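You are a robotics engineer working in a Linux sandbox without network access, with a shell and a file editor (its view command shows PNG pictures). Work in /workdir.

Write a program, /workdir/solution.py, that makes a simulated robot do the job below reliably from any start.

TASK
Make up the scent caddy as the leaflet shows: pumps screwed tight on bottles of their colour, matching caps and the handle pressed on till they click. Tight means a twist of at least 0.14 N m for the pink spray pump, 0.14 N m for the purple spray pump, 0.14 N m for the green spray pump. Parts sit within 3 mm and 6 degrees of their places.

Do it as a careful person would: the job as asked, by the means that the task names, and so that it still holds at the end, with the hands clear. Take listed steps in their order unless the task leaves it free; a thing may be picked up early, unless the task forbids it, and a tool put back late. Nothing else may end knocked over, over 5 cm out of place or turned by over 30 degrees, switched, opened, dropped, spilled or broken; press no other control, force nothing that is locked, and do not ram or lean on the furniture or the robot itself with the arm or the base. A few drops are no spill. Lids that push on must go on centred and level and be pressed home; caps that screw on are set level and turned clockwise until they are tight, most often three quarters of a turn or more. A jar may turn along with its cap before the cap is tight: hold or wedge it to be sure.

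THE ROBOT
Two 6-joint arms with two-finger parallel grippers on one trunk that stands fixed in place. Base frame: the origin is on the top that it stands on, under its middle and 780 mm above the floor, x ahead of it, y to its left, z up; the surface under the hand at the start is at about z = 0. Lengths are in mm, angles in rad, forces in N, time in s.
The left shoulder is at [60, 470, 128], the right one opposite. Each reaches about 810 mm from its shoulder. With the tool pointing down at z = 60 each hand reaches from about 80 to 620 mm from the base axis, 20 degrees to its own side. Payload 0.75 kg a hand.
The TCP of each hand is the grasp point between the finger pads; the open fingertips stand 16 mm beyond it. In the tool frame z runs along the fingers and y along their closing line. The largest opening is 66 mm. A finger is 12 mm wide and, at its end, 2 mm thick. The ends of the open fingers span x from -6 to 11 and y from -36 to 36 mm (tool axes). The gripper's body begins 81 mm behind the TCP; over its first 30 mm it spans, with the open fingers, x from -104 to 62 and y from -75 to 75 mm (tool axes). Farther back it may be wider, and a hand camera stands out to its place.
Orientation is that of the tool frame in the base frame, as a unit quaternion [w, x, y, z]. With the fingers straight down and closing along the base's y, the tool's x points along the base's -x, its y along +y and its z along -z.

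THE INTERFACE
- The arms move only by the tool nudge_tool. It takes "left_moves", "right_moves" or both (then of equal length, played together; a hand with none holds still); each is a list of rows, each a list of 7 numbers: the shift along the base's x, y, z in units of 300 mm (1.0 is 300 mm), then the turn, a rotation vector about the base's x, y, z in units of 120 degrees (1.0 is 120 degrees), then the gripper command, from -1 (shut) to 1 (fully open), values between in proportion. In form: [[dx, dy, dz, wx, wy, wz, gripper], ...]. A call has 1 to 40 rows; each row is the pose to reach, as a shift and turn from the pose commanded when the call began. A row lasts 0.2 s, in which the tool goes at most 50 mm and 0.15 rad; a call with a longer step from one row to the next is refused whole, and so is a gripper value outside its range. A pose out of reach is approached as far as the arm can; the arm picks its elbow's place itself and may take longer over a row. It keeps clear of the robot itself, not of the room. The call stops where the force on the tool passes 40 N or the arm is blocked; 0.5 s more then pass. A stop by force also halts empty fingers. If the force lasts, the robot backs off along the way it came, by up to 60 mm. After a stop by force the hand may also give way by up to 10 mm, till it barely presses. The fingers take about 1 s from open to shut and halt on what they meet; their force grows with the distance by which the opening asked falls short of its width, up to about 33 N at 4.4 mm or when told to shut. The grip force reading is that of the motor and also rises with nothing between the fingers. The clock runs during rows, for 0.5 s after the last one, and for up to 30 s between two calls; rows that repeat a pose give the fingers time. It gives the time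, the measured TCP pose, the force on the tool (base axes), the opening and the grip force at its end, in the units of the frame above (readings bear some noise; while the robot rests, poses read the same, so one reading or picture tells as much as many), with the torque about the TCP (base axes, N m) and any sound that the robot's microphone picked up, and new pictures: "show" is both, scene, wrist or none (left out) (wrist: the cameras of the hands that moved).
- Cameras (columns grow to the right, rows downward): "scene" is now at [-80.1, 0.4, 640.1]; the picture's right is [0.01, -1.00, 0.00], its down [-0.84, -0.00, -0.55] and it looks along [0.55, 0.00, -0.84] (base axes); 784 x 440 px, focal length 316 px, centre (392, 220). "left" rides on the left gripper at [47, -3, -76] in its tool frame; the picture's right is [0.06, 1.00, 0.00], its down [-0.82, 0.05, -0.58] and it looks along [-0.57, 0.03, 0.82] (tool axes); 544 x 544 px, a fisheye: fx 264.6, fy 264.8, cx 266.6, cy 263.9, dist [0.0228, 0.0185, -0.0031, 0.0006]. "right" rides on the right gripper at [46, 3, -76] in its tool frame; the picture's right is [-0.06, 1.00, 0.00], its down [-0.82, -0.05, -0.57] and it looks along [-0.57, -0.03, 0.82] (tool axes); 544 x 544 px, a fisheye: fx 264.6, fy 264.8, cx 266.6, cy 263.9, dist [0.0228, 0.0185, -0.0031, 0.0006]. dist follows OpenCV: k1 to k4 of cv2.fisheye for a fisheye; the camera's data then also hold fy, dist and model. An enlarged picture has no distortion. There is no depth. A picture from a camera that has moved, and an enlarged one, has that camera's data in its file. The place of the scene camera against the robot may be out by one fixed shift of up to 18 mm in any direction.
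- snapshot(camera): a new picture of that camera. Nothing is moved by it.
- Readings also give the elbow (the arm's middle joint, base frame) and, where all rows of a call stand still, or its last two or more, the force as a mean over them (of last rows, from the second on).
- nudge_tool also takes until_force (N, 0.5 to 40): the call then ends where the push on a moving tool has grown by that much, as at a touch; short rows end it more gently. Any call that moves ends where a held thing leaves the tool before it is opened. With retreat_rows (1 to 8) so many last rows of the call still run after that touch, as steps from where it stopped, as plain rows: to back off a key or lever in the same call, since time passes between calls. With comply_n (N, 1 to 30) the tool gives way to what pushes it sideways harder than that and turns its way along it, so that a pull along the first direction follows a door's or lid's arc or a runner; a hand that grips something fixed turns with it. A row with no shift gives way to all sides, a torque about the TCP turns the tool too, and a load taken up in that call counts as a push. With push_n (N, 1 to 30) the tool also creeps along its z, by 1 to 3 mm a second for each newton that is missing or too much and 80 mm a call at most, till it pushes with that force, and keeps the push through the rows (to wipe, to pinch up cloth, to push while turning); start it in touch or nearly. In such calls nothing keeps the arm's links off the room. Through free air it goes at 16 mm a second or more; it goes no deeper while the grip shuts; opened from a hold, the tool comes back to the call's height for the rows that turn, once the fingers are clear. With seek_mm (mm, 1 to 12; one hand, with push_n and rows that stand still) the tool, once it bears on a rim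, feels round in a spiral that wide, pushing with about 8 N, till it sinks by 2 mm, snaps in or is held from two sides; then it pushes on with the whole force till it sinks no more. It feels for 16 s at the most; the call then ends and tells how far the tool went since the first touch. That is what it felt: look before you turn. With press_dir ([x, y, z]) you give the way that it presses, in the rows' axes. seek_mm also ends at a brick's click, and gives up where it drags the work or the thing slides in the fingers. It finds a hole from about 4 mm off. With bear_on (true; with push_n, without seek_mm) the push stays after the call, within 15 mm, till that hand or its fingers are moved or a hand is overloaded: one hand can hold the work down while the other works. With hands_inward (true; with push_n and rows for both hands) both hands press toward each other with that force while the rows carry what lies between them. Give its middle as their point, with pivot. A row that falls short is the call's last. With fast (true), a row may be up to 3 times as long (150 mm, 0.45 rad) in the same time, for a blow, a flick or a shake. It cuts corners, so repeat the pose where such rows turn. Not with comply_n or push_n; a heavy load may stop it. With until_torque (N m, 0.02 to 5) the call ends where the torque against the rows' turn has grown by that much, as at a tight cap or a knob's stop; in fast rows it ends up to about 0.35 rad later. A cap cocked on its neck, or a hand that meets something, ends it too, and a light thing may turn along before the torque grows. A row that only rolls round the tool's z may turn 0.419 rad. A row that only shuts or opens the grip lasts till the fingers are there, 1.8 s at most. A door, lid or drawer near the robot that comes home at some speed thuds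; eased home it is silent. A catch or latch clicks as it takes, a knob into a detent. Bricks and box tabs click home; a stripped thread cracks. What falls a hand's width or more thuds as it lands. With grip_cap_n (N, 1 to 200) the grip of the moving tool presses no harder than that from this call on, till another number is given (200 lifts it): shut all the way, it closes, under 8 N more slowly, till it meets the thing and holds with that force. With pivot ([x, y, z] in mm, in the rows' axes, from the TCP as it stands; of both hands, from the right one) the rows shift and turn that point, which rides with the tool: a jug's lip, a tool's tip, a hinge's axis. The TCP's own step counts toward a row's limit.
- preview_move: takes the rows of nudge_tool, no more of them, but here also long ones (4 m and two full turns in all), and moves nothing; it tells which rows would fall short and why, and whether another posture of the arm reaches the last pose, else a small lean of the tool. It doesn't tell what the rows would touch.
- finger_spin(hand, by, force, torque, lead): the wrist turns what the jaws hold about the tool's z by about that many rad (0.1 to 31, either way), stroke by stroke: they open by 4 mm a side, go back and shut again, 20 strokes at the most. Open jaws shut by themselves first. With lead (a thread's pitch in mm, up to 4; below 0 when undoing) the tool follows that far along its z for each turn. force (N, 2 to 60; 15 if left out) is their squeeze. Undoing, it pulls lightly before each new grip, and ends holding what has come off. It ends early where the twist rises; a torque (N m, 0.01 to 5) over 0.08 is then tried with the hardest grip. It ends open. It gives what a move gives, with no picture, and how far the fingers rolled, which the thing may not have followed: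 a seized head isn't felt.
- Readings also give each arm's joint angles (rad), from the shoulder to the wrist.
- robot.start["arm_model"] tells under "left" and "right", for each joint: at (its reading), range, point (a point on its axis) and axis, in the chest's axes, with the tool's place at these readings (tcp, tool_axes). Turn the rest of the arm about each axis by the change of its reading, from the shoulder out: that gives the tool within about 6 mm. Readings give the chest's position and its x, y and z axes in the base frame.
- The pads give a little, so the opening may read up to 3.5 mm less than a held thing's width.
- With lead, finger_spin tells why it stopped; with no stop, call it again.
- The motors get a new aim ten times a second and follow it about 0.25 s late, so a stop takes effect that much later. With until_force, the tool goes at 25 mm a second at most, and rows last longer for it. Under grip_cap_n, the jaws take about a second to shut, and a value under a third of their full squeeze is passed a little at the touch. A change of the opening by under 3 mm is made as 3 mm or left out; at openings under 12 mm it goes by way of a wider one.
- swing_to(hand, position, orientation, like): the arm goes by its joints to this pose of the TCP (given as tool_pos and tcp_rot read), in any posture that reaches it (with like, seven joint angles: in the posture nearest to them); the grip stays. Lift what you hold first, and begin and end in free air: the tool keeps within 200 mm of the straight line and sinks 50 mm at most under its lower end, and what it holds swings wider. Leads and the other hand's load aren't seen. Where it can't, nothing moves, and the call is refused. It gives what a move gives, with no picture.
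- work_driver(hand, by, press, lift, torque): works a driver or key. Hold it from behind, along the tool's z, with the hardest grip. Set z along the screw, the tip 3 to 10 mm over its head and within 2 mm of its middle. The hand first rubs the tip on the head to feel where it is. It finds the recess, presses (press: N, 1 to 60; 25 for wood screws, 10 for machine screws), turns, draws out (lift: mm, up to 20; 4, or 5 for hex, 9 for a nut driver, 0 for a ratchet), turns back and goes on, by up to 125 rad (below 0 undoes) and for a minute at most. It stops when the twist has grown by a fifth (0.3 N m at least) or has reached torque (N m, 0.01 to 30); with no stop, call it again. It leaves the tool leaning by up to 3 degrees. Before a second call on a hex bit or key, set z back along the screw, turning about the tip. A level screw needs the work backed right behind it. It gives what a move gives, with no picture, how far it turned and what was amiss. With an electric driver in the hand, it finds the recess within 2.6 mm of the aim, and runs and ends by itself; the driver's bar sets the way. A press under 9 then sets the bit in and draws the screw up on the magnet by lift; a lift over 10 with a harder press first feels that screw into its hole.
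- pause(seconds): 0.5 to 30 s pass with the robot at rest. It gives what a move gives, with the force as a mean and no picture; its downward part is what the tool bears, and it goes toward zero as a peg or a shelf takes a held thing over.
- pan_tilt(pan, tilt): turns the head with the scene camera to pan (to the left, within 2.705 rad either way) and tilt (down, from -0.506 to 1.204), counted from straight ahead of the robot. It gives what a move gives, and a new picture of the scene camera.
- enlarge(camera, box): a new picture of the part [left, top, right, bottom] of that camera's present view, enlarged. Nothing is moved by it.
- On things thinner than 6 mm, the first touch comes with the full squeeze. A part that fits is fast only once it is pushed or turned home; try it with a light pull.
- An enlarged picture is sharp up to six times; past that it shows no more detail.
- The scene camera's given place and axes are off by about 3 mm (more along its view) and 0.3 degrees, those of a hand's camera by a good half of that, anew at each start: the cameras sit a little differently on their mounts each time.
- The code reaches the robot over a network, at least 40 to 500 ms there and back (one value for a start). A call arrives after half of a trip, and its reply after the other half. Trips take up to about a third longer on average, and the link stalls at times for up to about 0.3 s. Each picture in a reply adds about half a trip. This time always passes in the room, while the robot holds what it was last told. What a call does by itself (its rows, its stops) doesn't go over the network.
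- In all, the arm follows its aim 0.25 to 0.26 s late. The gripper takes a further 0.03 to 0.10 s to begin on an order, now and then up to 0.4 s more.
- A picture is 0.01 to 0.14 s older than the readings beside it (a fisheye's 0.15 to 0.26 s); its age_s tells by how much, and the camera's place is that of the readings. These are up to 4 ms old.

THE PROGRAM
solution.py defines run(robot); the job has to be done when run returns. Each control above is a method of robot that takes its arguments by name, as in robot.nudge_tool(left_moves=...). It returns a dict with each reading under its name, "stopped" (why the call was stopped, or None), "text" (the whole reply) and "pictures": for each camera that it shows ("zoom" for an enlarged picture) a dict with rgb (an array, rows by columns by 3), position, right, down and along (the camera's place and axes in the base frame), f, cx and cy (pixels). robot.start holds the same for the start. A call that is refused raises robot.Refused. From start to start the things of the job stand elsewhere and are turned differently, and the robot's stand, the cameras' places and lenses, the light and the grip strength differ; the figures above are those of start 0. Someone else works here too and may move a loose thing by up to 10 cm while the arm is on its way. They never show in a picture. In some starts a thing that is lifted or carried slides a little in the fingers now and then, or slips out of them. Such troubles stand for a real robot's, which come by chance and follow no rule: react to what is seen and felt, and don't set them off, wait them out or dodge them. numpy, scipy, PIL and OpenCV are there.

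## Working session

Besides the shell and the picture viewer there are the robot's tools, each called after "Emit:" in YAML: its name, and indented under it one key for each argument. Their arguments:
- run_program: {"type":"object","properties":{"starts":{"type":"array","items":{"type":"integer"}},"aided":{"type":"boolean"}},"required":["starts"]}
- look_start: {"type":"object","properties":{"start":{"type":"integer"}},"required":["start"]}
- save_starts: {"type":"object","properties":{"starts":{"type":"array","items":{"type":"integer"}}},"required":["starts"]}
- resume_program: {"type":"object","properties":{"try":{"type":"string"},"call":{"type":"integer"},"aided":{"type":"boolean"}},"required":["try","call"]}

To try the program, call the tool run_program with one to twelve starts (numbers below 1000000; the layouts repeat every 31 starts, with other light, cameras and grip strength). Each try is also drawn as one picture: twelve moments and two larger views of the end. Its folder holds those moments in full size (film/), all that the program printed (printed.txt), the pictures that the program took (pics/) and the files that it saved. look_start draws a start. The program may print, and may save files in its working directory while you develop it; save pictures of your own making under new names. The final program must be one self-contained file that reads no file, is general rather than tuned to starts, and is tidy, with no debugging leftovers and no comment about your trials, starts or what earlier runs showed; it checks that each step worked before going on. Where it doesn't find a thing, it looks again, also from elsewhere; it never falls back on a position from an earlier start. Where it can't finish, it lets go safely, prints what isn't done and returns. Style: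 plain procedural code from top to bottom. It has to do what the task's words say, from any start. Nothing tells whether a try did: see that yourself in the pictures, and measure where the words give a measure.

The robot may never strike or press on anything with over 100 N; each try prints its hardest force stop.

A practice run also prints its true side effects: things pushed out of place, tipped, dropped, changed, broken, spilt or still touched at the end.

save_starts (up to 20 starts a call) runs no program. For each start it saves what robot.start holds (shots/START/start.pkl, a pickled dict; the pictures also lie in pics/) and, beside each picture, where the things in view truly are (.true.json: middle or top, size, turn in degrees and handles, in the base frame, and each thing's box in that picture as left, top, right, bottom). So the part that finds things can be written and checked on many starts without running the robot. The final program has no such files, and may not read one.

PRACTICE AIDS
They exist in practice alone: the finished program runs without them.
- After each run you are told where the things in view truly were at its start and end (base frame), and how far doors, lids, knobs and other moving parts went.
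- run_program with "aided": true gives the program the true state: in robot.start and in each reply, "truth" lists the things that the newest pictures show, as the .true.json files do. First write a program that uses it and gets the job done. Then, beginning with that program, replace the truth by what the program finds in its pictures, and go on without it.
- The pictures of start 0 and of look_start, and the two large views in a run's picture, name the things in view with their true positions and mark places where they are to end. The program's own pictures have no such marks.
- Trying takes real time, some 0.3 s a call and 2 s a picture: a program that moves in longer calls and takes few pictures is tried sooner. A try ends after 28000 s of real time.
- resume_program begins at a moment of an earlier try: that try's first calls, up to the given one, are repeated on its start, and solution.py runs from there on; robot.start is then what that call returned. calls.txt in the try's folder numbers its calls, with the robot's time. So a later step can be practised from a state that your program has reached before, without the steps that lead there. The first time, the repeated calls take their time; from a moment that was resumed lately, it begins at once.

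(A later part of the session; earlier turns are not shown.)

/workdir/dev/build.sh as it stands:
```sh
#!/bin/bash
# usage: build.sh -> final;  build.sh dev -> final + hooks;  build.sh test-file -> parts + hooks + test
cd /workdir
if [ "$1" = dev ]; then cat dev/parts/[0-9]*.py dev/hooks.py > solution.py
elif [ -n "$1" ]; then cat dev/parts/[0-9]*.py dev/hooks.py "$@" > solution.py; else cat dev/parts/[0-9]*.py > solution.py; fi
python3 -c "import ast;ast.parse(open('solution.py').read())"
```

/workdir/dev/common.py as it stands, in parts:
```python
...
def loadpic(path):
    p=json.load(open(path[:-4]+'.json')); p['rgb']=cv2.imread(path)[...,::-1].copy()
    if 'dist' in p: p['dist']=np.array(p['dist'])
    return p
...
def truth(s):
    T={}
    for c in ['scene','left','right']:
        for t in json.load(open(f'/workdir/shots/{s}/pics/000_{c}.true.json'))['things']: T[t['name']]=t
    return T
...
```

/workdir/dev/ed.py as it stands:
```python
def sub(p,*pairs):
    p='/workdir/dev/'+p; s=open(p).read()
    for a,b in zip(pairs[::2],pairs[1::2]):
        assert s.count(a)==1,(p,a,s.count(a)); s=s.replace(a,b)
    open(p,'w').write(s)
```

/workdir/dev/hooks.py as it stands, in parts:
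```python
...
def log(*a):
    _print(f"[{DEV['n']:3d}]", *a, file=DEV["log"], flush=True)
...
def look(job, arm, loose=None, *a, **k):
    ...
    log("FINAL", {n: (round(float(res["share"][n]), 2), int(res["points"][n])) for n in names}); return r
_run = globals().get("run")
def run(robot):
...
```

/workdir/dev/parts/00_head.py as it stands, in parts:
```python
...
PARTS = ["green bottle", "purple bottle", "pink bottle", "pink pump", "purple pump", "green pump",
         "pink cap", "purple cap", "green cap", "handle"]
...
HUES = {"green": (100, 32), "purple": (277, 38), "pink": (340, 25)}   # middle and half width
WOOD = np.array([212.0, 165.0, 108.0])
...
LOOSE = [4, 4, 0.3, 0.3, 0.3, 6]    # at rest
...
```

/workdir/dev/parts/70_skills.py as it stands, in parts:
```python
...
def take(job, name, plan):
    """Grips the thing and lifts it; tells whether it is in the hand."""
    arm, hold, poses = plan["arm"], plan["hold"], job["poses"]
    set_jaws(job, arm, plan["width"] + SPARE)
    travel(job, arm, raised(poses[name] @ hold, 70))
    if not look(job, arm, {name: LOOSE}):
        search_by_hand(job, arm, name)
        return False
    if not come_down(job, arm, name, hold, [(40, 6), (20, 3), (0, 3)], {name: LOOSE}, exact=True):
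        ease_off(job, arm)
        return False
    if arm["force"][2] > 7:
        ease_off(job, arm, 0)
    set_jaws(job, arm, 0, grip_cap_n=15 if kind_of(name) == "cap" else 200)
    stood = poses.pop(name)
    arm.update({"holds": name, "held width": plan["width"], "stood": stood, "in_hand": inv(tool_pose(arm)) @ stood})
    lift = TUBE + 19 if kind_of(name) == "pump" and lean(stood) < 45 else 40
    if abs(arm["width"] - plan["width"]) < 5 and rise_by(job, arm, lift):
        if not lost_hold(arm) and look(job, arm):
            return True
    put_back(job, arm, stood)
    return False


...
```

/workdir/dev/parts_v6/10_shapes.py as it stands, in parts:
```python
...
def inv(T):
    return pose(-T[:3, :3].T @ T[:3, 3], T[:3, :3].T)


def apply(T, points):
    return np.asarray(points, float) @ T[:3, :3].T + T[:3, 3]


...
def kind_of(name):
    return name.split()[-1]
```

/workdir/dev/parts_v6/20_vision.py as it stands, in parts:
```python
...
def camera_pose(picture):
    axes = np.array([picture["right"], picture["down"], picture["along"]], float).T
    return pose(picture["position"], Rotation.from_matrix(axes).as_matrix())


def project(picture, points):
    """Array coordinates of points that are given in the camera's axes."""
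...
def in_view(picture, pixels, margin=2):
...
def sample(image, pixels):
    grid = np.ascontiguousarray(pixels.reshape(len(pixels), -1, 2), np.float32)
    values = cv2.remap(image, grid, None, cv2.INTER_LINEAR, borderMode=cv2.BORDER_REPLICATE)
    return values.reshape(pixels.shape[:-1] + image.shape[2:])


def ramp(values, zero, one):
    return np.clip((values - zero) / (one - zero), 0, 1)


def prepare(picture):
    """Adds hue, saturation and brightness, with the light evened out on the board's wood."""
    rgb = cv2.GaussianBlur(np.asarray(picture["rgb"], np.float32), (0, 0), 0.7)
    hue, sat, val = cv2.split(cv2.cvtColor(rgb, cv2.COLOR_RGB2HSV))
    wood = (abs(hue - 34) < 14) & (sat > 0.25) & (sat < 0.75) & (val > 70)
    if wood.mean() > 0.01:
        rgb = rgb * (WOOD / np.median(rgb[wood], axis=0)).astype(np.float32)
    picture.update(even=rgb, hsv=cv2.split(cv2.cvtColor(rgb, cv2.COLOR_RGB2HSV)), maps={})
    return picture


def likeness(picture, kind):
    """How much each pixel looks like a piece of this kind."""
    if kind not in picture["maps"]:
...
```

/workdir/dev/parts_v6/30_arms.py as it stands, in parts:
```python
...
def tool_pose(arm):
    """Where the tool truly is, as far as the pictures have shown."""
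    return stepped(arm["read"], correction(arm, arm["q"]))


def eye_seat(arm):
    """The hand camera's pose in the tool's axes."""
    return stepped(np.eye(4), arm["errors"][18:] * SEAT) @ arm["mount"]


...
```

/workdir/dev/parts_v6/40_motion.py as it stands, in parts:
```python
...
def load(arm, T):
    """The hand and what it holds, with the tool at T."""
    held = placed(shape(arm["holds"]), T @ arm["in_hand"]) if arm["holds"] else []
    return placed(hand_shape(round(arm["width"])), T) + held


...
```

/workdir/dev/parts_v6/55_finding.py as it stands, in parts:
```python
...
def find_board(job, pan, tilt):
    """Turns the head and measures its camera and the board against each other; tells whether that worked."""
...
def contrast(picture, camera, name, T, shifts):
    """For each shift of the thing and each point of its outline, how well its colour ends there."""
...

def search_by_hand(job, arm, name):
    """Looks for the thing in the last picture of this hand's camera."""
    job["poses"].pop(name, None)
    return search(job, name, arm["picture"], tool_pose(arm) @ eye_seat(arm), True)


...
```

```bash
cd /workdir && head -50 runs/032_start2304/log.txt | grep -v TRUTH | cut -c1-150 | grep -i "confirm\|False"; ls runs/031_start2304/pics | head -12; python3 -c "
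import cv2,glob,numpy as np
P=sorted(glob.glob('runs/031_start2304/pics/*zoom.png'))
a=cv2.imread(P[2]); b=cv2.imread(P[0])
cv2.imwrite('/tmp/pic.jpg',np.vstack([a,b]))"
```

```text
[  7]    confirm green bottle 3 True (array([303.5, 300.5,   8.9]), 0, -1)
[  8]    confirm purple bottle 3 True (array([304.3, 150.1,   8.9]), 1, 0)
[  9]    confirm pink bottle 3 True (array([304.1, 225.3,   8.9]), 1, 0)
[ 10]    confirm pink pump 1 True (array([ 385.8, -327.3,   85. ]), 0, 1)
[ 12]    confirm purple pump 2 True (array([ 385.5, -265.1,   85. ]), 0, -3)
[ 14]    confirm green pump 2 True (array([ 385.2, -203. ,   85. ]), 0, 1)
[ 17]    place green bottle [-30.  382.6  -4.1] lean 0.4 heading -0.7 False
[ 17] PLAN green bottle left at [303.5 300.5   8.9] lean 0 tool tilt 33 stop False
000_left.json
000_left.png
000_right.json
000_right.png
000_scene.json
000_scene.png
004_scene.json
004_scene.png
005_zoom.json
005_zoom.png
006_zoom.json
006_zoom.png
```

View /tmp/pic.jpg

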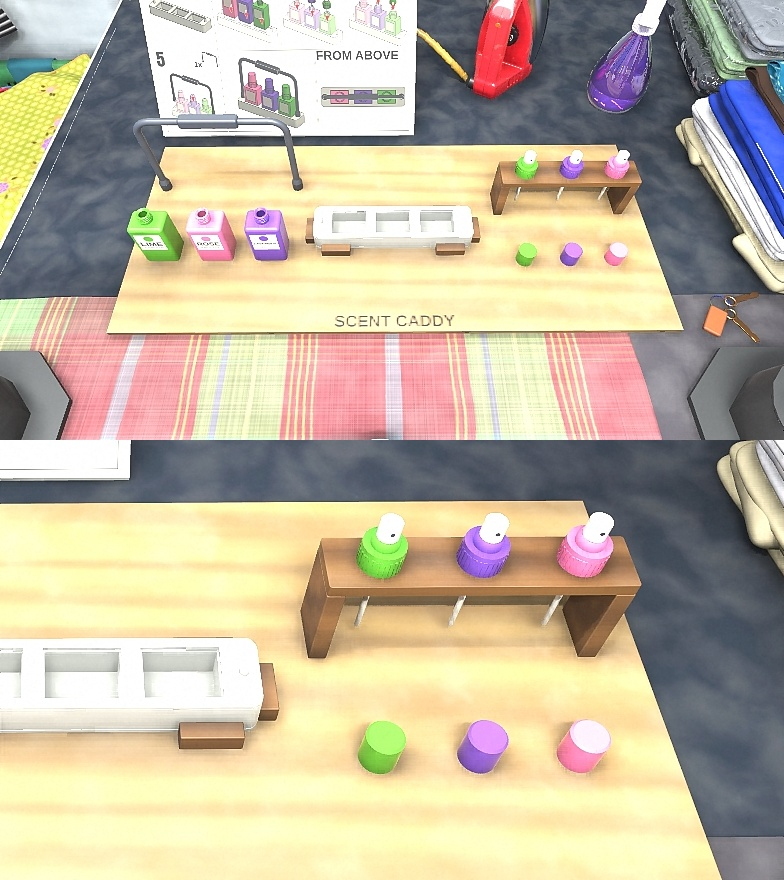

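```bash
cd /workdir && sed -n 28,48p runs/031_start2304/log.txt | cut -c1-150; cat dev/common.py; python3 - <<'EOF'
import sys; sys.path.insert(0,'/workdir/dev')
from common import *
import glob
P=sorted(glob.glob('/workdir/runs/031_start2304/pics/*zoom.png'))
for f,pts in((P[0],{'green top':(382,297),'purple top':(486,296),'purple side':(480,322),'pink top':(588,296),'pink side':(580,322),'wood':(400,380)}),(P[2],{'purple top':(572,250),'purple side':(570,260),'pink top':(617,250),'pink side':(614,260)})):
    rgb=cv2.imread(f)[...,::-1]; p=prepare({'rgb':rgb})
    for n,(u,v) in pts.items(): print(n,rgb[v,u],p['even'][v,u].round(),[round(float(c[v,u]),2) for c in p['hsv']],[round(float(likeness(p,k)[v,u]),2) for k in HUES])
EOF
```

```text
[ 14]    confirm green pump 2 True (array([ 385.1, -202.9,   85. ]), 0, 0)
[ 14]    TRUTH green pump [385.0, -203.0, 71.0] yaw -90.0 tilt 0
[ 14] < search green pump True t=8 cpu=1
[ 14] > search pink cap
[ 17]    confirm pink cap 5 True (array([ 290.2, -265.3,    9. ]), 0, 1)
[ 17]    TRUTH pink cap [290.0, -327.0, 22.0] yaw -90.0 tilt 0
[ 17] < search pink cap True t=8 cpu=1
[ 17] > search purple cap
[ 17] < search purple cap False t=8 cpu=0
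[ 17] > search green cap
[ 18]    confirm green cap 4 True (array([ 290. , -203.3,    9. ]), 0, 1)
[ 18]    TRUTH green cap [290.0, -203.0, 22.0] yaw -90.0 tilt 0
[ 18] < search green cap True t=8 cpu=1
[ 18] > search handle
[ 20]    confirm handle 3 True (array([418.7, 225.8,   9. ]), 0, -180)
[ 20]    TRUTH handle [420.0, 225.0, 84.0] yaw -90.0 tilt 0
[ 20] < search handle True t=8 cpu=27
[ 20] < survey  t=8 cpu=34
[ 21]   fit 0 left:[-6.6 -3.8  3.2 -4.1  0.8 -1.3] board=0.90/147
[ 22]   fit 0 right:[ 0.8 -4.3  0.5 -1.9  0.9  1.8] board=0.92/216
[ 22] > survey
import glob,pickle,json,time,sys,os
import numpy as np,cv2
np.set_printoptions(suppress=True,linewidth=200,precision=2)
src=''.join(open(f).read() for f in sorted(glob.glob('/workdir/dev/parts/[0-8]*.py')))
exec(compile(src,'parts','exec'),globals())
def loadpic(path):
    p=json.load(open(path[:-4]+'.json')); p['rgb']=cv2.imread(path)[...,::-1].copy()
    if 'dist' in p: p['dist']=np.array(p['dist'])
    return p
def draw(pic,cam,bodies,poses,k=1,reach=4):
    im=cv2.resize(np.ascontiguousarray(pic['rgb'][...,::-1]),None,fx=k,fy=k,interpolation=cv2.INTER_CUBIC)
    m=outline(pic,chain(cam,poses),bodies,poses,3)
    if not len(m['kind']): return im
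    off,cl=find_edges(pic,m,reach)
    for p,o,c in zip(m['pixels'],off,cl):
        col=(0,0,255) if c<.3 else (255,255,0) if abs(o)<1 else (0,255,255)
        q=(p+.5)*k-.5
        cv2.circle(im,(int(q[0]*16),int(q[1]*16)),14,col,-1,cv2.LINE_AA,4)
    return im
def truth(s):
    T={}
    for c in ['scene','left','right']:
        for t in json.load(open(f'/workdir/shots/{s}/pics/000_{c}.true.json'))['things']: T[t['name']]=t
    return T
def true_bodies(s):
    T=truth(s); h=T['white bottle holder']['centre']; B=[(BOARD,['board'])]; P={'board':pose([h[0],h[1],0])}
    for c in HUES:
        for n,nm,f,dz in(('bottle','scent bottle',bottle_shape,9),('pump','spray pump',pump_shape,85),('cap','dust cap',cap_shape,None)):
            t=T[f'{c} {nm}']
            if t['tilt']: continue
            P[c+n]=pose([*t['centre'][:2],dz or t['foot_top_z'][0]]);B.append((f(c),[c+n]))
    P['handle']=pose([*T['grey carrying handle']['centre'][:2],9]);B.append((handle_shape(),['handle']))
    return B,P
def quatT(r,h):
    q=r[h+'_tcp_rot']; return pose(r[h+'_tool_pos'],Rotation.from_quat([q[1],q[2],q[3],q[0]]).as_matrix())
def sg(g): return np.r_[g[:3],np.degrees(g[3:])]
green top [180 254 117] [151. 191.  79.] [81.6, 0.59, 191.09] [1.0, 0.0, 0.0]
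purple top [234 158 255] [196. 119. 171.] [319.18, 0.39, 195.73] [0.0, 0.2, 0.8]
purple side [148 100 208] [125.  75. 140.] [286.12, 0.46, 139.95] [0.0, 1.0, 0.0]
pink top [254 242 254] [213. 183. 171.] [17.33, 0.2, 212.91] [0.0, 0.0, 0.0]
pink side [255 141 188] [213. 106. 126.] [348.83, 0.5, 213.16] [0.0, 0.0, 1.0]
wood [252 237 174] [212. 180. 117.] [39.57, 0.45, 212.06] [0.0, 0.0, 0.0]
purple top [236 159 255] [199. 121. 170.] [322.39, 0.39, 198.6] [0.0, 0.0, 1.0]
purple side [147  97 210] [124.  73. 139.] [286.15, 0.47, 138.69] [0.0, 1.0, 0.0]
pink top [255 244 255] [215. 185. 169.] [20.38, 0.21, 214.72] [0.0, 0.0, 0.0]
pink side [253 135 184] [214. 103. 123.] [349.28, 0.52, 213.96] [0.0, 0.0, 1.0]
```

```bash
cd /workdir; ls shots | wc -l; du -sh shots; df -h . | tail -1
```

```text
31
126M	shots
/dev/vda        252G  6.2G   75G   8% /
```

Emit:
save_starts:
  starts: [5000,5001,5002,5003,5004,5005,5006,5007,5008,5009,5010,5011,5012,5013,5014,5015,5016,5017,5018,5019]

```text
shots/5000: start.pkl, pics/000_scene.true.json, pics/000_right.true.json, pics/000_left.true.json
shots/5001: start.pkl, pics/000_scene.true.json, pics/000_right.true.json, pics/000_left.true.json
shots/5002: start.pkl, pics/000_scene.true.json, pics/000_right.true.json, pics/000_left.true.json
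shots/5003: start.pkl, pics/000_scene.true.json, pics/000_right.true.json, pics/000_left.true.json
shots/5004: start.pkl, pics/000_scene.true.json, pics/000_right.true.json, pics/000_left.true.json
shots/5005: start.pkl, pics/000_scene.true.json, pics/000_right.true.json, pics/000_left.true.json
shots/5006: start.pkl, pics/000_scene.true.json, pics/000_right.true.json, pics/000_left.true.json
shots/5007: start.pkl, pics/000_scene.true.json, pics/000_right.true.json, pics/000_left.true.json
shots/5008: start.pkl, pics/000_scene.true.json, pics/000_right.true.json, pics/000_left.true.json
shots/5009: start.pkl, pics/000_scene.true.json, pics/000_right.true.json, pics/000_left.true.json
shots/5010: start.pkl, pics/000_scene.true.json, pics/000_right.true.json, pics/000_left.true.json
shots/5011: start.pkl, pics/000_scene.true.json, pics/000_right.true.json, pics/000_left.true.json
shots/5012: start.pkl, pics/000_scene.true.json, pics/000_right.true.json, pics/000_left.true.json
shots/5013: start.pkl, pics/000_scene.true.json, pics/000_right.true.json, pics/000_left.true.json
shots/5014: start.pkl, pics/000_scene.true.json, pics/000_right.true.json, pics/000_left.true.json
shots/5015: start.pkl, pics/000_scene.true.json, pics/000_right.true.json, pics/000_left.true.json
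shots/5016: start.pkl, pics/000_scene.true.json, pics/000_right.true.json, pics/000_left.true.json
shots/5017: start.pkl, pics/000_scene.true.json, pics/000_right.true.json, pics/000_left.true.json
shots/5018: start.pkl, pics/000_scene.true.json, pics/000_right.true.json, pics/000_left.true.json
shots/5019: start.pkl, pics/000_scene.true.json, pics/000_right.true.json, pics/000_left.true.json
```

Emit:
save_starts:
  starts: [5020,5021,5022,5023,5024,5025,5026,5027,5028,5029,5030,5031,5032,5033,5034,5035,5036,5037,5038,5039]

```text
shots/5020: start.pkl, pics/000_scene.true.json, pics/000_right.true.json, pics/000_left.true.json
shots/5021: start.pkl, pics/000_scene.true.json, pics/000_right.true.json, pics/000_left.true.json
shots/5022: start.pkl, pics/000_scene.true.json, pics/000_right.true.json, pics/000_left.true.json
shots/5023: start.pkl, pics/000_scene.true.json, pics/000_right.true.json, pics/000_left.true.json
shots/5024: start.pkl, pics/000_scene.true.json, pics/000_right.true.json, pics/000_left.true.json
shots/5025: start.pkl, pics/000_scene.true.json, pics/000_right.true.json, pics/000_left.true.json
shots/5026: start.pkl, pics/000_scene.true.json, pics/000_right.true.json, pics/000_left.true.json
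shots/5027: start.pkl, pics/000_scene.true.json, pics/000_right.true.json, pics/000_left.true.json
shots/5028: start.pkl, pics/000_scene.true.json, pics/000_right.true.json, pics/000_left.true.json
shots/5029: start.pkl, pics/000_scene.true.json, pics/000_right.true.json, pics/000_left.true.json
shots/5030: start.pkl, pics/000_scene.true.json, pics/000_right.true.json, pics/000_left.true.json
shots/5031: start.pkl, pics/000_scene.true.json, pics/000_right.true.json, pics/000_left.true.json
shots/5032: start.pkl, pics/000_scene.true.json, pics/000_right.true.json, pics/000_left.true.json
shots/5033: start.pkl, pics/000_scene.true.json, pics/000_right.true.json, pics/000_left.true.json
shots/5034: start.pkl, pics/000_scene.true.json, pics/000_right.true.json, pics/000_left.true.json
shots/5035: start.pkl, pics/000_scene.true.json, pics/000_right.true.json, pics/000_left.true.json
shots/5036: start.pkl, pics/000_scene.true.json, pics/000_right.true.json, pics/000_left.true.json
shots/5037: start.pkl, pics/000_scene.true.json, pics/000_right.true.json, pics/000_left.true.json
shots/5038: start.pkl, pics/000_scene.true.json, pics/000_right.true.json, pics/000_left.true.json
shots/5039: start.pkl, pics/000_scene.true.json, pics/000_right.true.json, pics/000_left.true.json
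```

Emit:
save_starts:
  starts: [5040,5041,5042,5043,5044,5045,5046,5047,5048,5049,5050,5051,5052,5053,5054,5055,5056,5057,5058,5059]

```text
shots/5040: start.pkl, pics/000_scene.true.json, pics/000_right.true.json, pics/000_left.true.json
shots/5041: start.pkl, pics/000_scene.true.json, pics/000_right.true.json, pics/000_left.true.json
shots/5042: start.pkl, pics/000_scene.true.json, pics/000_right.true.json, pics/000_left.true.json
shots/5043: start.pkl, pics/000_scene.true.json, pics/000_right.true.json, pics/000_left.true.json
shots/5044: start.pkl, pics/000_scene.true.json, pics/000_right.true.json, pics/000_left.true.json
shots/5045: start.pkl, pics/000_scene.true.json, pics/000_right.true.json, pics/000_left.true.json
shots/5046: start.pkl, pics/000_scene.true.json, pics/000_right.true.json, pics/000_left.true.json
shots/5047: start.pkl, pics/000_scene.true.json, pics/000_right.true.json, pics/000_left.true.json
shots/5048: start.pkl, pics/000_scene.true.json, pics/000_right.true.json, pics/000_left.true.json
shots/5049: start.pkl, pics/000_scene.true.json, pics/000_right.true.json, pics/000_left.true.json
shots/5050: start.pkl, pics/000_scene.true.json, pics/000_right.true.json, pics/000_left.true.json
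shots/5051: start.pkl, pics/000_scene.true.json, pics/000_right.true.json, pics/000_left.true.json
shots/5052: start.pkl, pics/000_scene.true.json, pics/000_right.true.json, pics/000_left.true.json
shots/5053: start.pkl, pics/000_scene.true.json, pics/000_right.true.json, pics/000_left.true.json
shots/5054: start.pkl, pics/000_scene.true.json, pics/000_right.true.json, pics/000_left.true.json
shots/5055: start.pkl, pics/000_scene.true.json, pics/000_right.true.json, pics/000_left.true.json
shots/5056: start.pkl, pics/000_scene.true.json, pics/000_right.true.json, pics/000_left.true.json
shots/5057: start.pkl, pics/000_scene.true.json, pics/000_right.true.json, pics/000_left.true.json
shots/5058: start.pkl, pics/000_scene.true.json, pics/000_right.true.json, pics/000_left.true.json
shots/5059: start.pkl, pics/000_scene.true.json, pics/000_right.true.json, pics/000_left.true.json
```

Emit:
save_starts:
  starts: [5060,5061,5062,5063,5064,5065,5066,5067,5068,5069,5070,5071,5072,5073,5074,5075,5076,5077,5078,5079]

```text
shots/5060: start.pkl, pics/000_scene.true.json, pics/000_right.true.json, pics/000_left.true.json
shots/5061: start.pkl, pics/000_scene.true.json, pics/000_right.true.json, pics/000_left.true.json
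shots/5062: start.pkl, pics/000_scene.true.json, pics/000_right.true.json, pics/000_left.true.json
shots/5063: start.pkl, pics/000_scene.true.json, pics/000_right.true.json, pics/000_left.true.json
shots/5064: start.pkl, pics/000_scene.true.json, pics/000_right.true.json, pics/000_left.true.json
shots/5065: start.pkl, pics/000_scene.true.json, pics/000_right.true.json, pics/000_left.true.json
shots/5066: start.pkl, pics/000_scene.true.json, pics/000_right.true.json, pics/000_left.true.json
shots/5067: start.pkl, pics/000_scene.true.json, pics/000_right.true.json, pics/000_left.true.json
shots/5068: start.pkl, pics/000_scene.true.json, pics/000_right.true.json, pics/000_left.true.json
shots/5069: start.pkl, pics/000_scene.true.json, pics/000_right.true.json, pics/000_left.true.json
shots/5070: start.pkl, pics/000_scene.true.json, pics/000_right.true.json, pics/000_left.true.json
shots/5071: start.pkl, pics/000_scene.true.json, pics/000_right.true.json, pics/000_left.true.json
shots/5072: start.pkl, pics/000_scene.true.json, pics/000_right.true.json, pics/000_left.true.json
shots/5073: start.pkl, pics/000_scene.true.json, pics/000_right.true.json, pics/000_left.true.json
shots/5074: start.pkl, pics/000_scene.true.json, pics/000_right.true.json, pics/000_left.true.json
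shots/5075: start.pkl, pics/000_scene.true.json, pics/000_right.true.json, pics/000_left.true.json
shots/5076: start.pkl, pics/000_scene.true.json, pics/000_right.true.json, pics/000_left.true.json
shots/5077: start.pkl, pics/000_scene.true.json, pics/000_right.true.json, pics/000_left.true.json
shots/5078: start.pkl, pics/000_scene.true.json, pics/000_right.true.json, pics/000_left.true.json
shots/5079: start.pkl, pics/000_scene.true.json, pics/000_right.true.json, pics/000_left.true.json
```

Emit:
save_starts:
  starts: [5080,5081,5082,5083,5084,5085,5086,5087,5088,5089,5090,5091,5092,5093,5094,5095,5096,5097,5098,2304]

```text
shots/5080: start.pkl, pics/000_scene.true.json, pics/000_right.true.json, pics/000_left.true.json
shots/5081: start.pkl, pics/000_scene.true.json, pics/000_right.true.json, pics/000_left.true.json
shots/5082: start.pkl, pics/000_scene.true.json, pics/000_right.true.json, pics/000_left.true.json
shots/5083: start.pkl, pics/000_scene.true.json, pics/000_right.true.json, pics/000_left.true.json
shots/5084: start.pkl, pics/000_scene.true.json, pics/000_right.true.json, pics/000_left.true.json
shots/5085: start.pkl, pics/000_scene.true.json, pics/000_right.true.json, pics/000_left.true.json
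shots/5086: start.pkl, pics/000_scene.true.json, pics/000_right.true.json, pics/000_left.true.json
shots/5087: start.pkl, pics/000_scene.true.json, pics/000_right.true.json, pics/000_left.true.json
shots/5088: start.pkl, pics/000_scene.true.json, pics/000_right.true.json, pics/000_left.true.json
shots/5089: start.pkl, pics/000_scene.true.json, pics/000_right.true.json, pics/000_left.true.json
shots/5090: start.pkl, pics/000_scene.true.json, pics/000_right.true.json, pics/000_left.true.json
shots/5091: start.pkl, pics/000_scene.true.json, pics/000_right.true.json, pics/000_left.true.json
shots/5092: start.pkl, pics/000_scene.true.json, pics/000_right.true.json, pics/000_left.true.json
shots/5093: start.pkl, pics/000_scene.true.json, pics/000_right.true.json, pics/000_left.true.json
shots/5094: start.pkl, pics/000_scene.true.json, pics/000_right.true.json, pics/000_left.true.json
shots/5095: start.pkl, pics/000_scene.true.json, pics/000_right.true.json, pics/000_left.true.json
shots/5096: start.pkl, pics/000_scene.true.json, pics/000_right.true.json, pics/000_left.true.json
shots/5097: start.pkl, pics/000_scene.true.json, pics/000_right.true.json, pics/000_left.true.json
shots/5098: start.pkl, pics/000_scene.true.json, pics/000_right.true.json, pics/000_left.true.json
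shots/2304: start.pkl, pics/000_scene.true.json, pics/000_right.true.json, pics/000_left.true.json
```

```bash
cd /workdir; cat > dev/t11.py <<'EOF'
# colours over all shots
from common import *
R=[]
for s in sorted(map(int,os.listdir('/workdir/shots'))):
    row=[s]
    for c in('scene','left','right'):
        p=loadpic(f'/workdir/shots/{s}/pics/000_{c}.png'); h=truth(s)['white bottle holder']['centre']
        pts=np.array([[h[0]+x,h[1]+y,9] for x in(-120,-90,60,120) for y in range(-140,141,10)],float)
        px=project(p,apply(inv(camera_pose(p)),pts)); px=px[in_view(p,px)]
        v=sample(p['rgb'].astype(np.float32),px); v=v[v.sum(1)>np.percentile(v.sum(1),30)]
        row+=list(np.median(v,0))
    R.append(row)
R=np.array(R); np.save('/tmp/wood.npy',R)
for k,c in enumerate(('scene','left','right')):
    W=R[:,1+3*k:4+3*k]; print(c,'R pct',np.percentile(W[:,0],[0,5,25,50,75,90,95,100]),'R/G',np.percentile(W[:,0]/W[:,1],[0,5,50,95,100]),'G/B',np.percentile(W[:,1]/W[:,2],[0,5,50,95,100]))
    o=np.argsort(-W[:,1]); print('  bright',[(int(R[i,0]),*W[i].astype(int).tolist()) for i in o[:9]]); print('  dark',[(int(R[i,0]),*W[i].astype(int).tolist()) for i in o[-3:]])
    o=np.argsort(W[:,0]/W[:,2]+(W[:,0]>245)*0.3); print('  cold',[(int(R[i,0]),*W[i].astype(int).tolist()) for i in o[:3]],'warm',[(int(R[i,0]),*W[i].astype(int).tolist()) for i in o[-3:]])
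EOF
cd dev && python3 t11.py
```

```text
scene R pct [153.31 167.97 183.76 200.81 218.84 237.41 248.36 255.  ] R/G [1.   1.14 1.22 1.28 1.37] G/B [1.2  1.3  1.4  1.51 1.58]
  bright [(2304, 254, 254, 212), (10, 255, 224, 166), (5027, 252, 216, 160), (5080, 250, 213, 156), (5052, 248, 208, 147), (5012, 244, 207, 151), (5094, 248, 206, 155), (0, 250, 199, 147), (5084, 239, 198, 134)]
  dark [(5040, 163, 134, 94), (11, 171, 134, 87), (5013, 167, 134, 94)]
  cold [(5053, 153, 139, 107), (5089, 159, 138, 110), (23, 165, 146, 111)] warm [(0, 250, 199, 147), (5049, 253, 196, 138), (5093, 246, 180, 117)]
left R pct [144.75 169.21 184.71 202.79 217.66 238.12 243.89 254.91] R/G [1.09 1.15 1.21 1.26 1.32] G/B [1.21 1.28 1.37 1.45 1.52]
  bright [(5008, 254, 224, 166), (5013, 254, 219, 160), (5090, 246, 209, 158), (5071, 246, 207, 157), (5075, 244, 206, 148), (5033, 240, 206, 163), (5018, 229, 203, 151), (5059, 242, 202, 157), (5012, 248, 202, 141)]
  dark [(5050, 163, 132, 92), (5098, 162, 131, 95), (5096, 144, 120, 85)]
  cold [(2304, 209, 189, 156), (5041, 182, 167, 131), (6, 207, 184, 144)] warm [(11, 206, 163, 108), (5019, 243, 184, 121), (5012, 248, 202, 141)]
right R pct [149.58 169.38 189.13 200.9  215.75 227.75 237.33 254.26] R/G [1.1  1.13 1.22 1.28 1.31] G/B [1.23 1.28 1.38 1.47 1.5 ]
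  bright [(5094, 254, 219, 162), (5067, 240, 200, 144), (5056, 239, 199, 153), (5012, 225, 199, 150), (10, 231, 196, 150), (5078, 238, 196, 144), (5090, 243, 195, 137), (1, 241, 194, 137), (5049, 223, 194, 148)]
  dark [(5021, 164, 135, 98), (5051, 158, 132, 99), (5005, 149, 120, 82)]
  cold [(5038, 190, 174, 141), (5054, 188, 170, 135), (5041, 186, 164, 129)] warm [(5065, 189, 147, 99), (5031, 188, 147, 98), (5044, 207, 159, 107)]
```

```bash
cd /workdir && cat > dev/t12.py <<'EOF'
# colour margins of all parts over all shots
from common import *
R=[]
for s in sorted(map(int,os.listdir('/workdir/shots'))):
    for c in('scene','left','right'):
        p=prepare(loadpic(f'/workdir/shots/{s}/pics/000_{c}.png'))
        for t in json.load(open(f'/workdir/shots/{s}/pics/000_{c}.true.json'))['things']:
            if 'dust cap' not in t['name']: continue
            l,u,r,b=t['box']; w,h=r-l,b-u
            if not in_view(p,np.array([[l,u],[r,b]],float)).all(): continue
            sl=np.s_[int(round(u+.22*h)):int(round(b-.22*h)),int(round(l+.22*w)):int(round(r-.22*w))]
            if p['hsv'][2][sl].min()<45: continue
            v={k:likeness(p,k)[sl].mean() for k in HUES}; own=v.pop(t['name'].split()[0])
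            R.append((own-max(v.values()),own,s,c,t['name'][:6]))
R.sort(); print(len(R),np.percentile([r[0] for r in R],[1,5,25,50]))
for r in R[:12]: print('%.2f %.2f'%r[:2],*r[2:],end=' | ')
EOF
cd dev && python3 t12.py; python3 - <<'EOF'
from ed import sub
sub('parts/20_vision.py','''    """Adds hue, saturation and brightness, with the light evened out on the board's wood."""
    rgb = cv2.GaussianBlur(np.asarray(picture["rgb"], np.float32), (0, 0), 0.7)
    hue, sat, val = cv2.split(cv2.cvtColor(rgb, cv2.COLOR_RGB2HSV))
    wood = (abs(hue - 34) < 14) & (sat > 0.25) & (sat < 0.75) & (val > 70)
    if wood.mean() > 0.01:
        rgb = rgb * (WOOD / np.median(rgb[wood], axis=0)).astype(np.float32)
    picture.update(even=rgb, hsv=cv2.split(cv2.cvtColor(rgb, cv2.COLOR_RGB2HSV)), maps={})
    return picture
''','''    """Adds hue, saturation and brightness, with the light evened out on the board's wood.

    For the hue, a channel that is burnt out counts as brighter than it reads.
    """
    rgb = cv2.GaussianBlur(np.asarray(picture["rgb"], np.float32), (0, 0), 0.7)
    hue, sat, val = split_hsv(rgb)
    wood = (abs(hue - 34) < 14) & (sat > 0.25) & (sat < 0.75) & (val > 70)
    even = rgb * (WOOD / np.median(rgb[wood], axis=0)).astype(np.float32) if wood.mean() > 0.01 else rgb
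    hue = split_hsv(even * (1 + 0.2 * ramp(rgb, 245, 255)))[0]
    picture.update(even=even, hsv=(hue, *split_hsv(even)[1:]), maps={})
    return picture
''','''def prepare(picture):''','''def split_hsv(rgb):
    return cv2.split(cv2.cvtColor(rgb, cv2.COLOR_RGB2HSV))


def prepare(picture):''')
EOF
echo; python3 t12.py; echo; cat t8.py
```

```text
exec(open('/workdir/dev/common.py').read())
NAMES={"bottle":"scent bottle","pump":"spray pump","cap":"dust cap"}
def log(*a):
    if V: print(*a)
def replay(run,s,only=None):
    global close_up
    files=sorted(glob.glob(f'runs/{run}_start{s}/pics/*_zoom.png'))[:24]; pics=[loadpic(f) for f in files]
    st=pickle.load(open(f'shots/{s%31}/start.pkl','rb')); job={'arms':{},'poses':{}}
    job['scene']=prepare(loadpic(sorted(glob.glob(f'runs/{run}_start{s}/pics/*_scene.png'))[1])); job['head']=camera_pose(job['scene'])
    def close_up(job,point,width):
        seen=apply(inv(job['head']),point)
        return prepare(dict(min(pics,key=lambda p:np.linalg.norm(project(p,seen)-[392,220])/200+3*abs(np.log(784*seen[2]/p['f']/width)))))
    print(s,find_board(job)); B=job['poses']['board']; view=close_up(job,apply(B,[0,0,40]),1100)
    TT=truth(s%31); h=np.array(TT['white bottle holder']['centre'])*[1,1,0]
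    for name in [f'{c} {k}' for k in('bottle','pump','cap') for c in HUES]+['handle']:
        if only and name=='handle' and only!=name: continue
        t=time.process_time(); ok=search(job,name,view,job['head'],False)
        c,n=(name.split()+[0])[:2]; tr=TT.get(f'{c} {NAMES[n]}' if n else 'grey carrying handle')
        if not ok: print('MISSED',name); continue
        T=inv(B)@job['poses'][name]; mid=apply(T,[0,0,{'bottle':48,'pump':-14,'cap':13,'handle':75}[kind_of(name)]])
        if not only or only in name: print('FOUND',name,mid-(tr['centre']-h),'axis',T[:3,2],'tilt',tr['tilt'],tr['yaw'],f'cpu {time.process_time()-t:.1f}')
if __name__=='__main__':
    V=int(sys.argv[2])
    for s in sys.argv[4:]: replay(sys.argv[1],int(s),sys.argv[3])Traceback (most recent call last):
  File "/workdir/dev/t12.py", line 9, in <module>
    l,u,r,b=t['box']; w,h=r-l,b-u
            ~^^^^^^^
KeyError: 'box'
Traceback (most recent call last):
  File "/workdir/dev/t12.py", line 9, in <module>
    l,u,r,b=t['box']; w,h=r-l,b-u
            ~^^^^^^^
KeyError: 'box'
```

```bash
cd /workdir/dev && python3 -c "
import json
print([t for t in json.load(open('/workdir/shots/5000/pics/000_scene.true.json'))['things'] if 'cap' in t['name']][0])"
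```

```text
{'name': 'pink dust cap', 'centre': [348.0, -338.0, 22.0], 'size': [25.0, 25.0, 26.0], 'yaw': 138.0, 'tilt': 0, 'foot_top_z': [9.0, 35.0], 'box': [542, 237, 557, 250]}
```

```bash
cd /workdir/dev && sed -i "s/if 'dust cap' not in t\['name'\]: continue/if 'dust cap' not in t['name'] or 'box' not in t: continue/" t12.py && python3 t12.py; echo; echo OLD; cp parts/20_vision.py /tmp/new20.py; cp parts_v6/20_vision.py parts/; python3 t12.py; cp /tmp/new20.py parts/20_vision.py
```

```text
786 [0.17 0.88 0.97 0.99]
-0.32 0.33 2304 scene purple | 0.05 0.05 5094 right green  | 0.07 0.07 5027 right green  | 0.07 0.07 5078 right green  | 0.10 0.10 5036 right green  | 0.13 0.13 5028 right green  | 0.15 0.15 5085 right green  | 0.16 0.16 2304 right green  | 0.18 0.18 5045 right green  | 0.18 0.18 5065 right green  | 0.21 0.21 5061 right green  | 0.26 0.26 5090 right pink d | 
OLD
786 [0.1  0.87 0.97 0.99]
-0.35 0.32 2304 scene purple | 0.01 0.01 5094 right green  | 0.03 0.45 5086 right purple | 0.03 0.03 5078 right green  | 0.06 0.06 5036 right green  | 0.07 0.07 5027 right green  | 0.09 0.09 6 right green  | 0.09 0.09 2304 right green  | 0.10 0.10 1 right green  | 0.12 0.12 5085 right green  | 0.12 0.12 5028 right green  | 0.16 0.16 5061 right green  | 
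```

```bash
cd /workdir/dev && python3 - <<'EOF'
from common import *
ims=[]
for s,c,n in((2304,'scene','purple'),(2304,'scene','pink'),(5086,'right','purple'),(5094,'right','green'),(5090,'right','pink'),(5094,'right','pink'),(5094,'right','purple'),(10,'scene','pink')):
    p=prepare(loadpic(f'/workdir/shots/{s}/pics/000_{c}.png'))
    t=[t for t in json.load(open(f'/workdir/shots/{s}/pics/000_{c}.true.json'))['things'] if t['name']==n+' dust cap'][0]
    l,u,r,b=t['box']; x,y=(l+r)//2,(u+b)//2
    print(s,c,n,p['rgb'][y-2,x],[round(float(k[y-2,x]),2) for k in p['hsv']])
    a=p['rgb'][y-20:y+20,x-20:x+20,::-1]; m=(np.dstack([likeness(p,k) for k in('purple','green','pink')])*255).astype(np.uint8)[y-20:y+20,x-20:x+20]
    ims.append(cv2.resize(np.vstack([a,m]),None,fx=4,fy=4,interpolation=0))
cv2.imwrite('/tmp/pic.png',np.hstack(ims))
EOF
```

```text
2304 scene purple [254 180 254] [326.62, 0.35, 219.71]
2304 scene pink [255 255 255] [31.26, 0.2, 220.03]
5086 right purple [205 168 249] [297.22, 0.25, 209.94]
5094 right green [255 255 255] [41.18, 0.19, 216.99]
5090 right pink [254 223 254] [327.25, 0.15, 215.09]
5094 right pink [255 214 254] [334.56, 0.2, 217.42]
5094 right purple [218 147 255] [283.31, 0.36, 185.63]
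10 scene pink [254 189 241] [349.06, 0.29, 216.51]
```

View /tmp/pic.png

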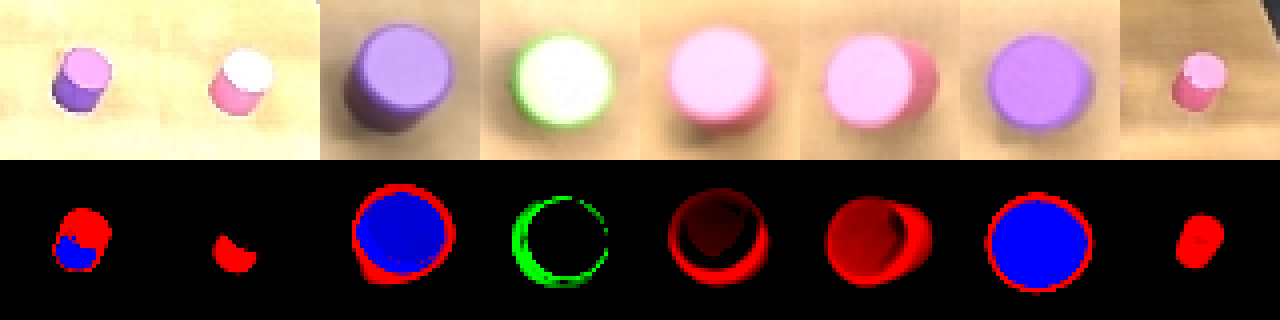

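```bash
cd /workdir/dev && python3 - <<'EOF'
from ed import sub
sub('parts/55_finding.py','''def search_by_hand(job, arm, name):''','''def has_its_colour(job, arm, name):
    """Whether no other colour suits the thing better in the last picture of this hand's camera."""
    camera, T = tool_pose(arm) @ eye_seat(arm), job["poses"][name]
    alike = [other for other in PARTS if kind_of(other) == kind_of(name)]
    return name == max(alike, key=lambda other: contrast(arm["picture"], camera, other, T, np.zeros((1, 3))).sum())


def search_by_hand(job, arm, name):''')
sub('parts/70_skills.py','''    if not look(job, arm, {name: LOOSE}):
        search_by_hand''','''    if not (look(job, arm, {name: LOOSE}) and has_its_colour(job, arm, name)):
        search_by_hand''')
sub('hooks.py','''_run = globals().get("run")''','''_colour = has_its_colour
def has_its_colour(job, arm, name):
    r = _colour(job, arm, name)
    log("   colour", name, r, {o.split()[0]: round(float(contrast(arm["picture"], tool_pose(arm) @ eye_seat(arm), o, job["poses"][name], np.zeros((1, 3))).mean()), 2) for o in PARTS if kind_of(o) == kind_of(name)}); return r
_run = globals().get("run")''')
sub('t8.py','print(s,find_board(job));',"globals()['call']=lambda *a,**k:{'pictures':{'scene':job['scene']}}; print(s,find_board(job,0,0));",
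"[f'{c} {k}' for k in('bottle','pump','cap') for c in HUES]+['handle']","PARTS")
EOF
cd ..; python3 dev/t8.py 031 0 cap 2304 2001 2102 2203 2405 2506 2607 2708 2809 2910 | cut -c1-100
```

```text
2304 True
FOUND pink cap [-0.1  -0.41  0.03] axis [ 0. -0.  1.] tilt 0 -90.0 cpu 0.6
FOUND purple cap [ 0.11 -0.31  0.04] axis [ 0. -0.  1.] tilt 0 -90.0 cpu 0.4
FOUND green cap [-0.02 -0.37  0.03] axis [ 0. -0.  1.] tilt 0 -90.0 cpu 0.9
2001 True
FOUND pink cap [ 0.5   0.73 -0.39] axis [ 0.01 -1.   -0.  ] tilt 90 3.0 cpu 0.4
FOUND purple cap [ 0.39 -0.71  0.03] axis [ 0. -0.  1.] tilt 0 153.0 cpu 0.5
FOUND green cap [-0.08 -0.49  0.03] axis [ 0. -0.  1.] tilt 0 -90.0 cpu 0.7
2102 True
FOUND pink cap [ 0.02 -0.61  0.03] axis [ 0. -0.  1.] tilt 0 -120.0 cpu 0.4
FOUND purple cap [ 0.12 -0.31  0.03] axis [ 0. -0.  1.] tilt 0 -90.0 cpu 0.4
FOUND green cap [ 0.07 -0.36  0.03] axis [ 0. -0.  1.] tilt 0 -90.0 cpu 0.7
2203 True
FOUND pink cap [ 0.06  0.45 -0.4 ] axis [ 0.08 -1.    0.  ] tilt 88 2.0 cpu 0.5
FOUND purple cap [ 0.18 -0.41  0.02] axis [ 0. -0.  1.] tilt 0 -90.0 cpu 0.4
FOUND green cap [ 0.15 -0.31  0.03] axis [ 0. -0.  1.] tilt 0 -90.0 cpu 0.4
2405 True
FOUND pink cap [-0.21 -0.76  0.01] axis [ 0. -0.  1.] tilt 0 -1.0 cpu 0.4
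FOUND purple cap [ 0.81 -0.18  0.01] axis [ 0. -0.  1.] tilt 0 -43.0 cpu 0.4
FOUND green cap [ 0.01 -0.42  0.02] axis [ 0. -0.  1.] tilt 0 -90.0 cpu 0.5
2506 True
FOUND pink cap [ 0.43 -0.92 -0.4 ] axis [ 0.11 -0.99  0.  ] tilt 88 12.0 cpu 0.4
FOUND purple cap [ 0.14 -0.35  0.02] axis [ 0. -0.  1.] tilt 0 -90.0 cpu 0.5
FOUND green cap [ 0.07 -0.4   0.02] axis [ 0. -0.  1.] tilt 0 -90.0 cpu 0.5
2607 True
FOUND pink cap [ 0.22  0.69 -0.41] axis [-0.04 -1.    0.  ] tilt 88 3.0 cpu 0.5
FOUND purple cap [ 0.16 -0.53  0.02] axis [ 0. -0.  1.] tilt 0 17.0 cpu 0.5
FOUND green cap [ 0.01 -0.41  0.02] axis [ 0. -0.  1.] tilt 0 -90.0 cpu 0.7
2708 True
FOUND pink cap [-0.15 -0.59  0.02] axis [ 0. -0.  1.] tilt 0 37.0 cpu 0.4
FOUND purple cap [ 0.09 -0.36  0.02] axis [ 0. -0.  1.] tilt 0 -90.0 cpu 0.5
FOUND green cap [ 0.11 -0.31  0.02] axis [ 0. -0.  1.] tilt 0 -90.0 cpu 0.7
2809 True
FOUND pink cap [ 0.05  0.61 -0.39] axis [ 0. -1. -0.] tilt 90 -177.0 cpu 0.4
FOUND purple cap [ 0.37 -0.34  0.01] axis [ 0. -0.  1.] tilt 0 -48.0 cpu 0.4
FOUND green cap [ 0.01 -0.32  0.02] axis [ 0. -0.  1.] tilt 0 -90.0 cpu 0.7
2910 True
FOUND pink cap [ 0.02 -0.68  0.01] axis [ 0. -0.  1.] tilt 0 -174.0 cpu 0.5
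FOUND purple cap [ 0.12 -0.34  0.02] axis [ 0. -0.  1.] tilt 0 -90.0 cpu 0.4
FOUND green cap [ 0.13 -0.33  0.03] axis [ 0. -0.  1.] tilt 0 -90.0 cpu 0.5
```

```bash
cd /workdir && dev/build.sh dev
```

```text
(no output)
```

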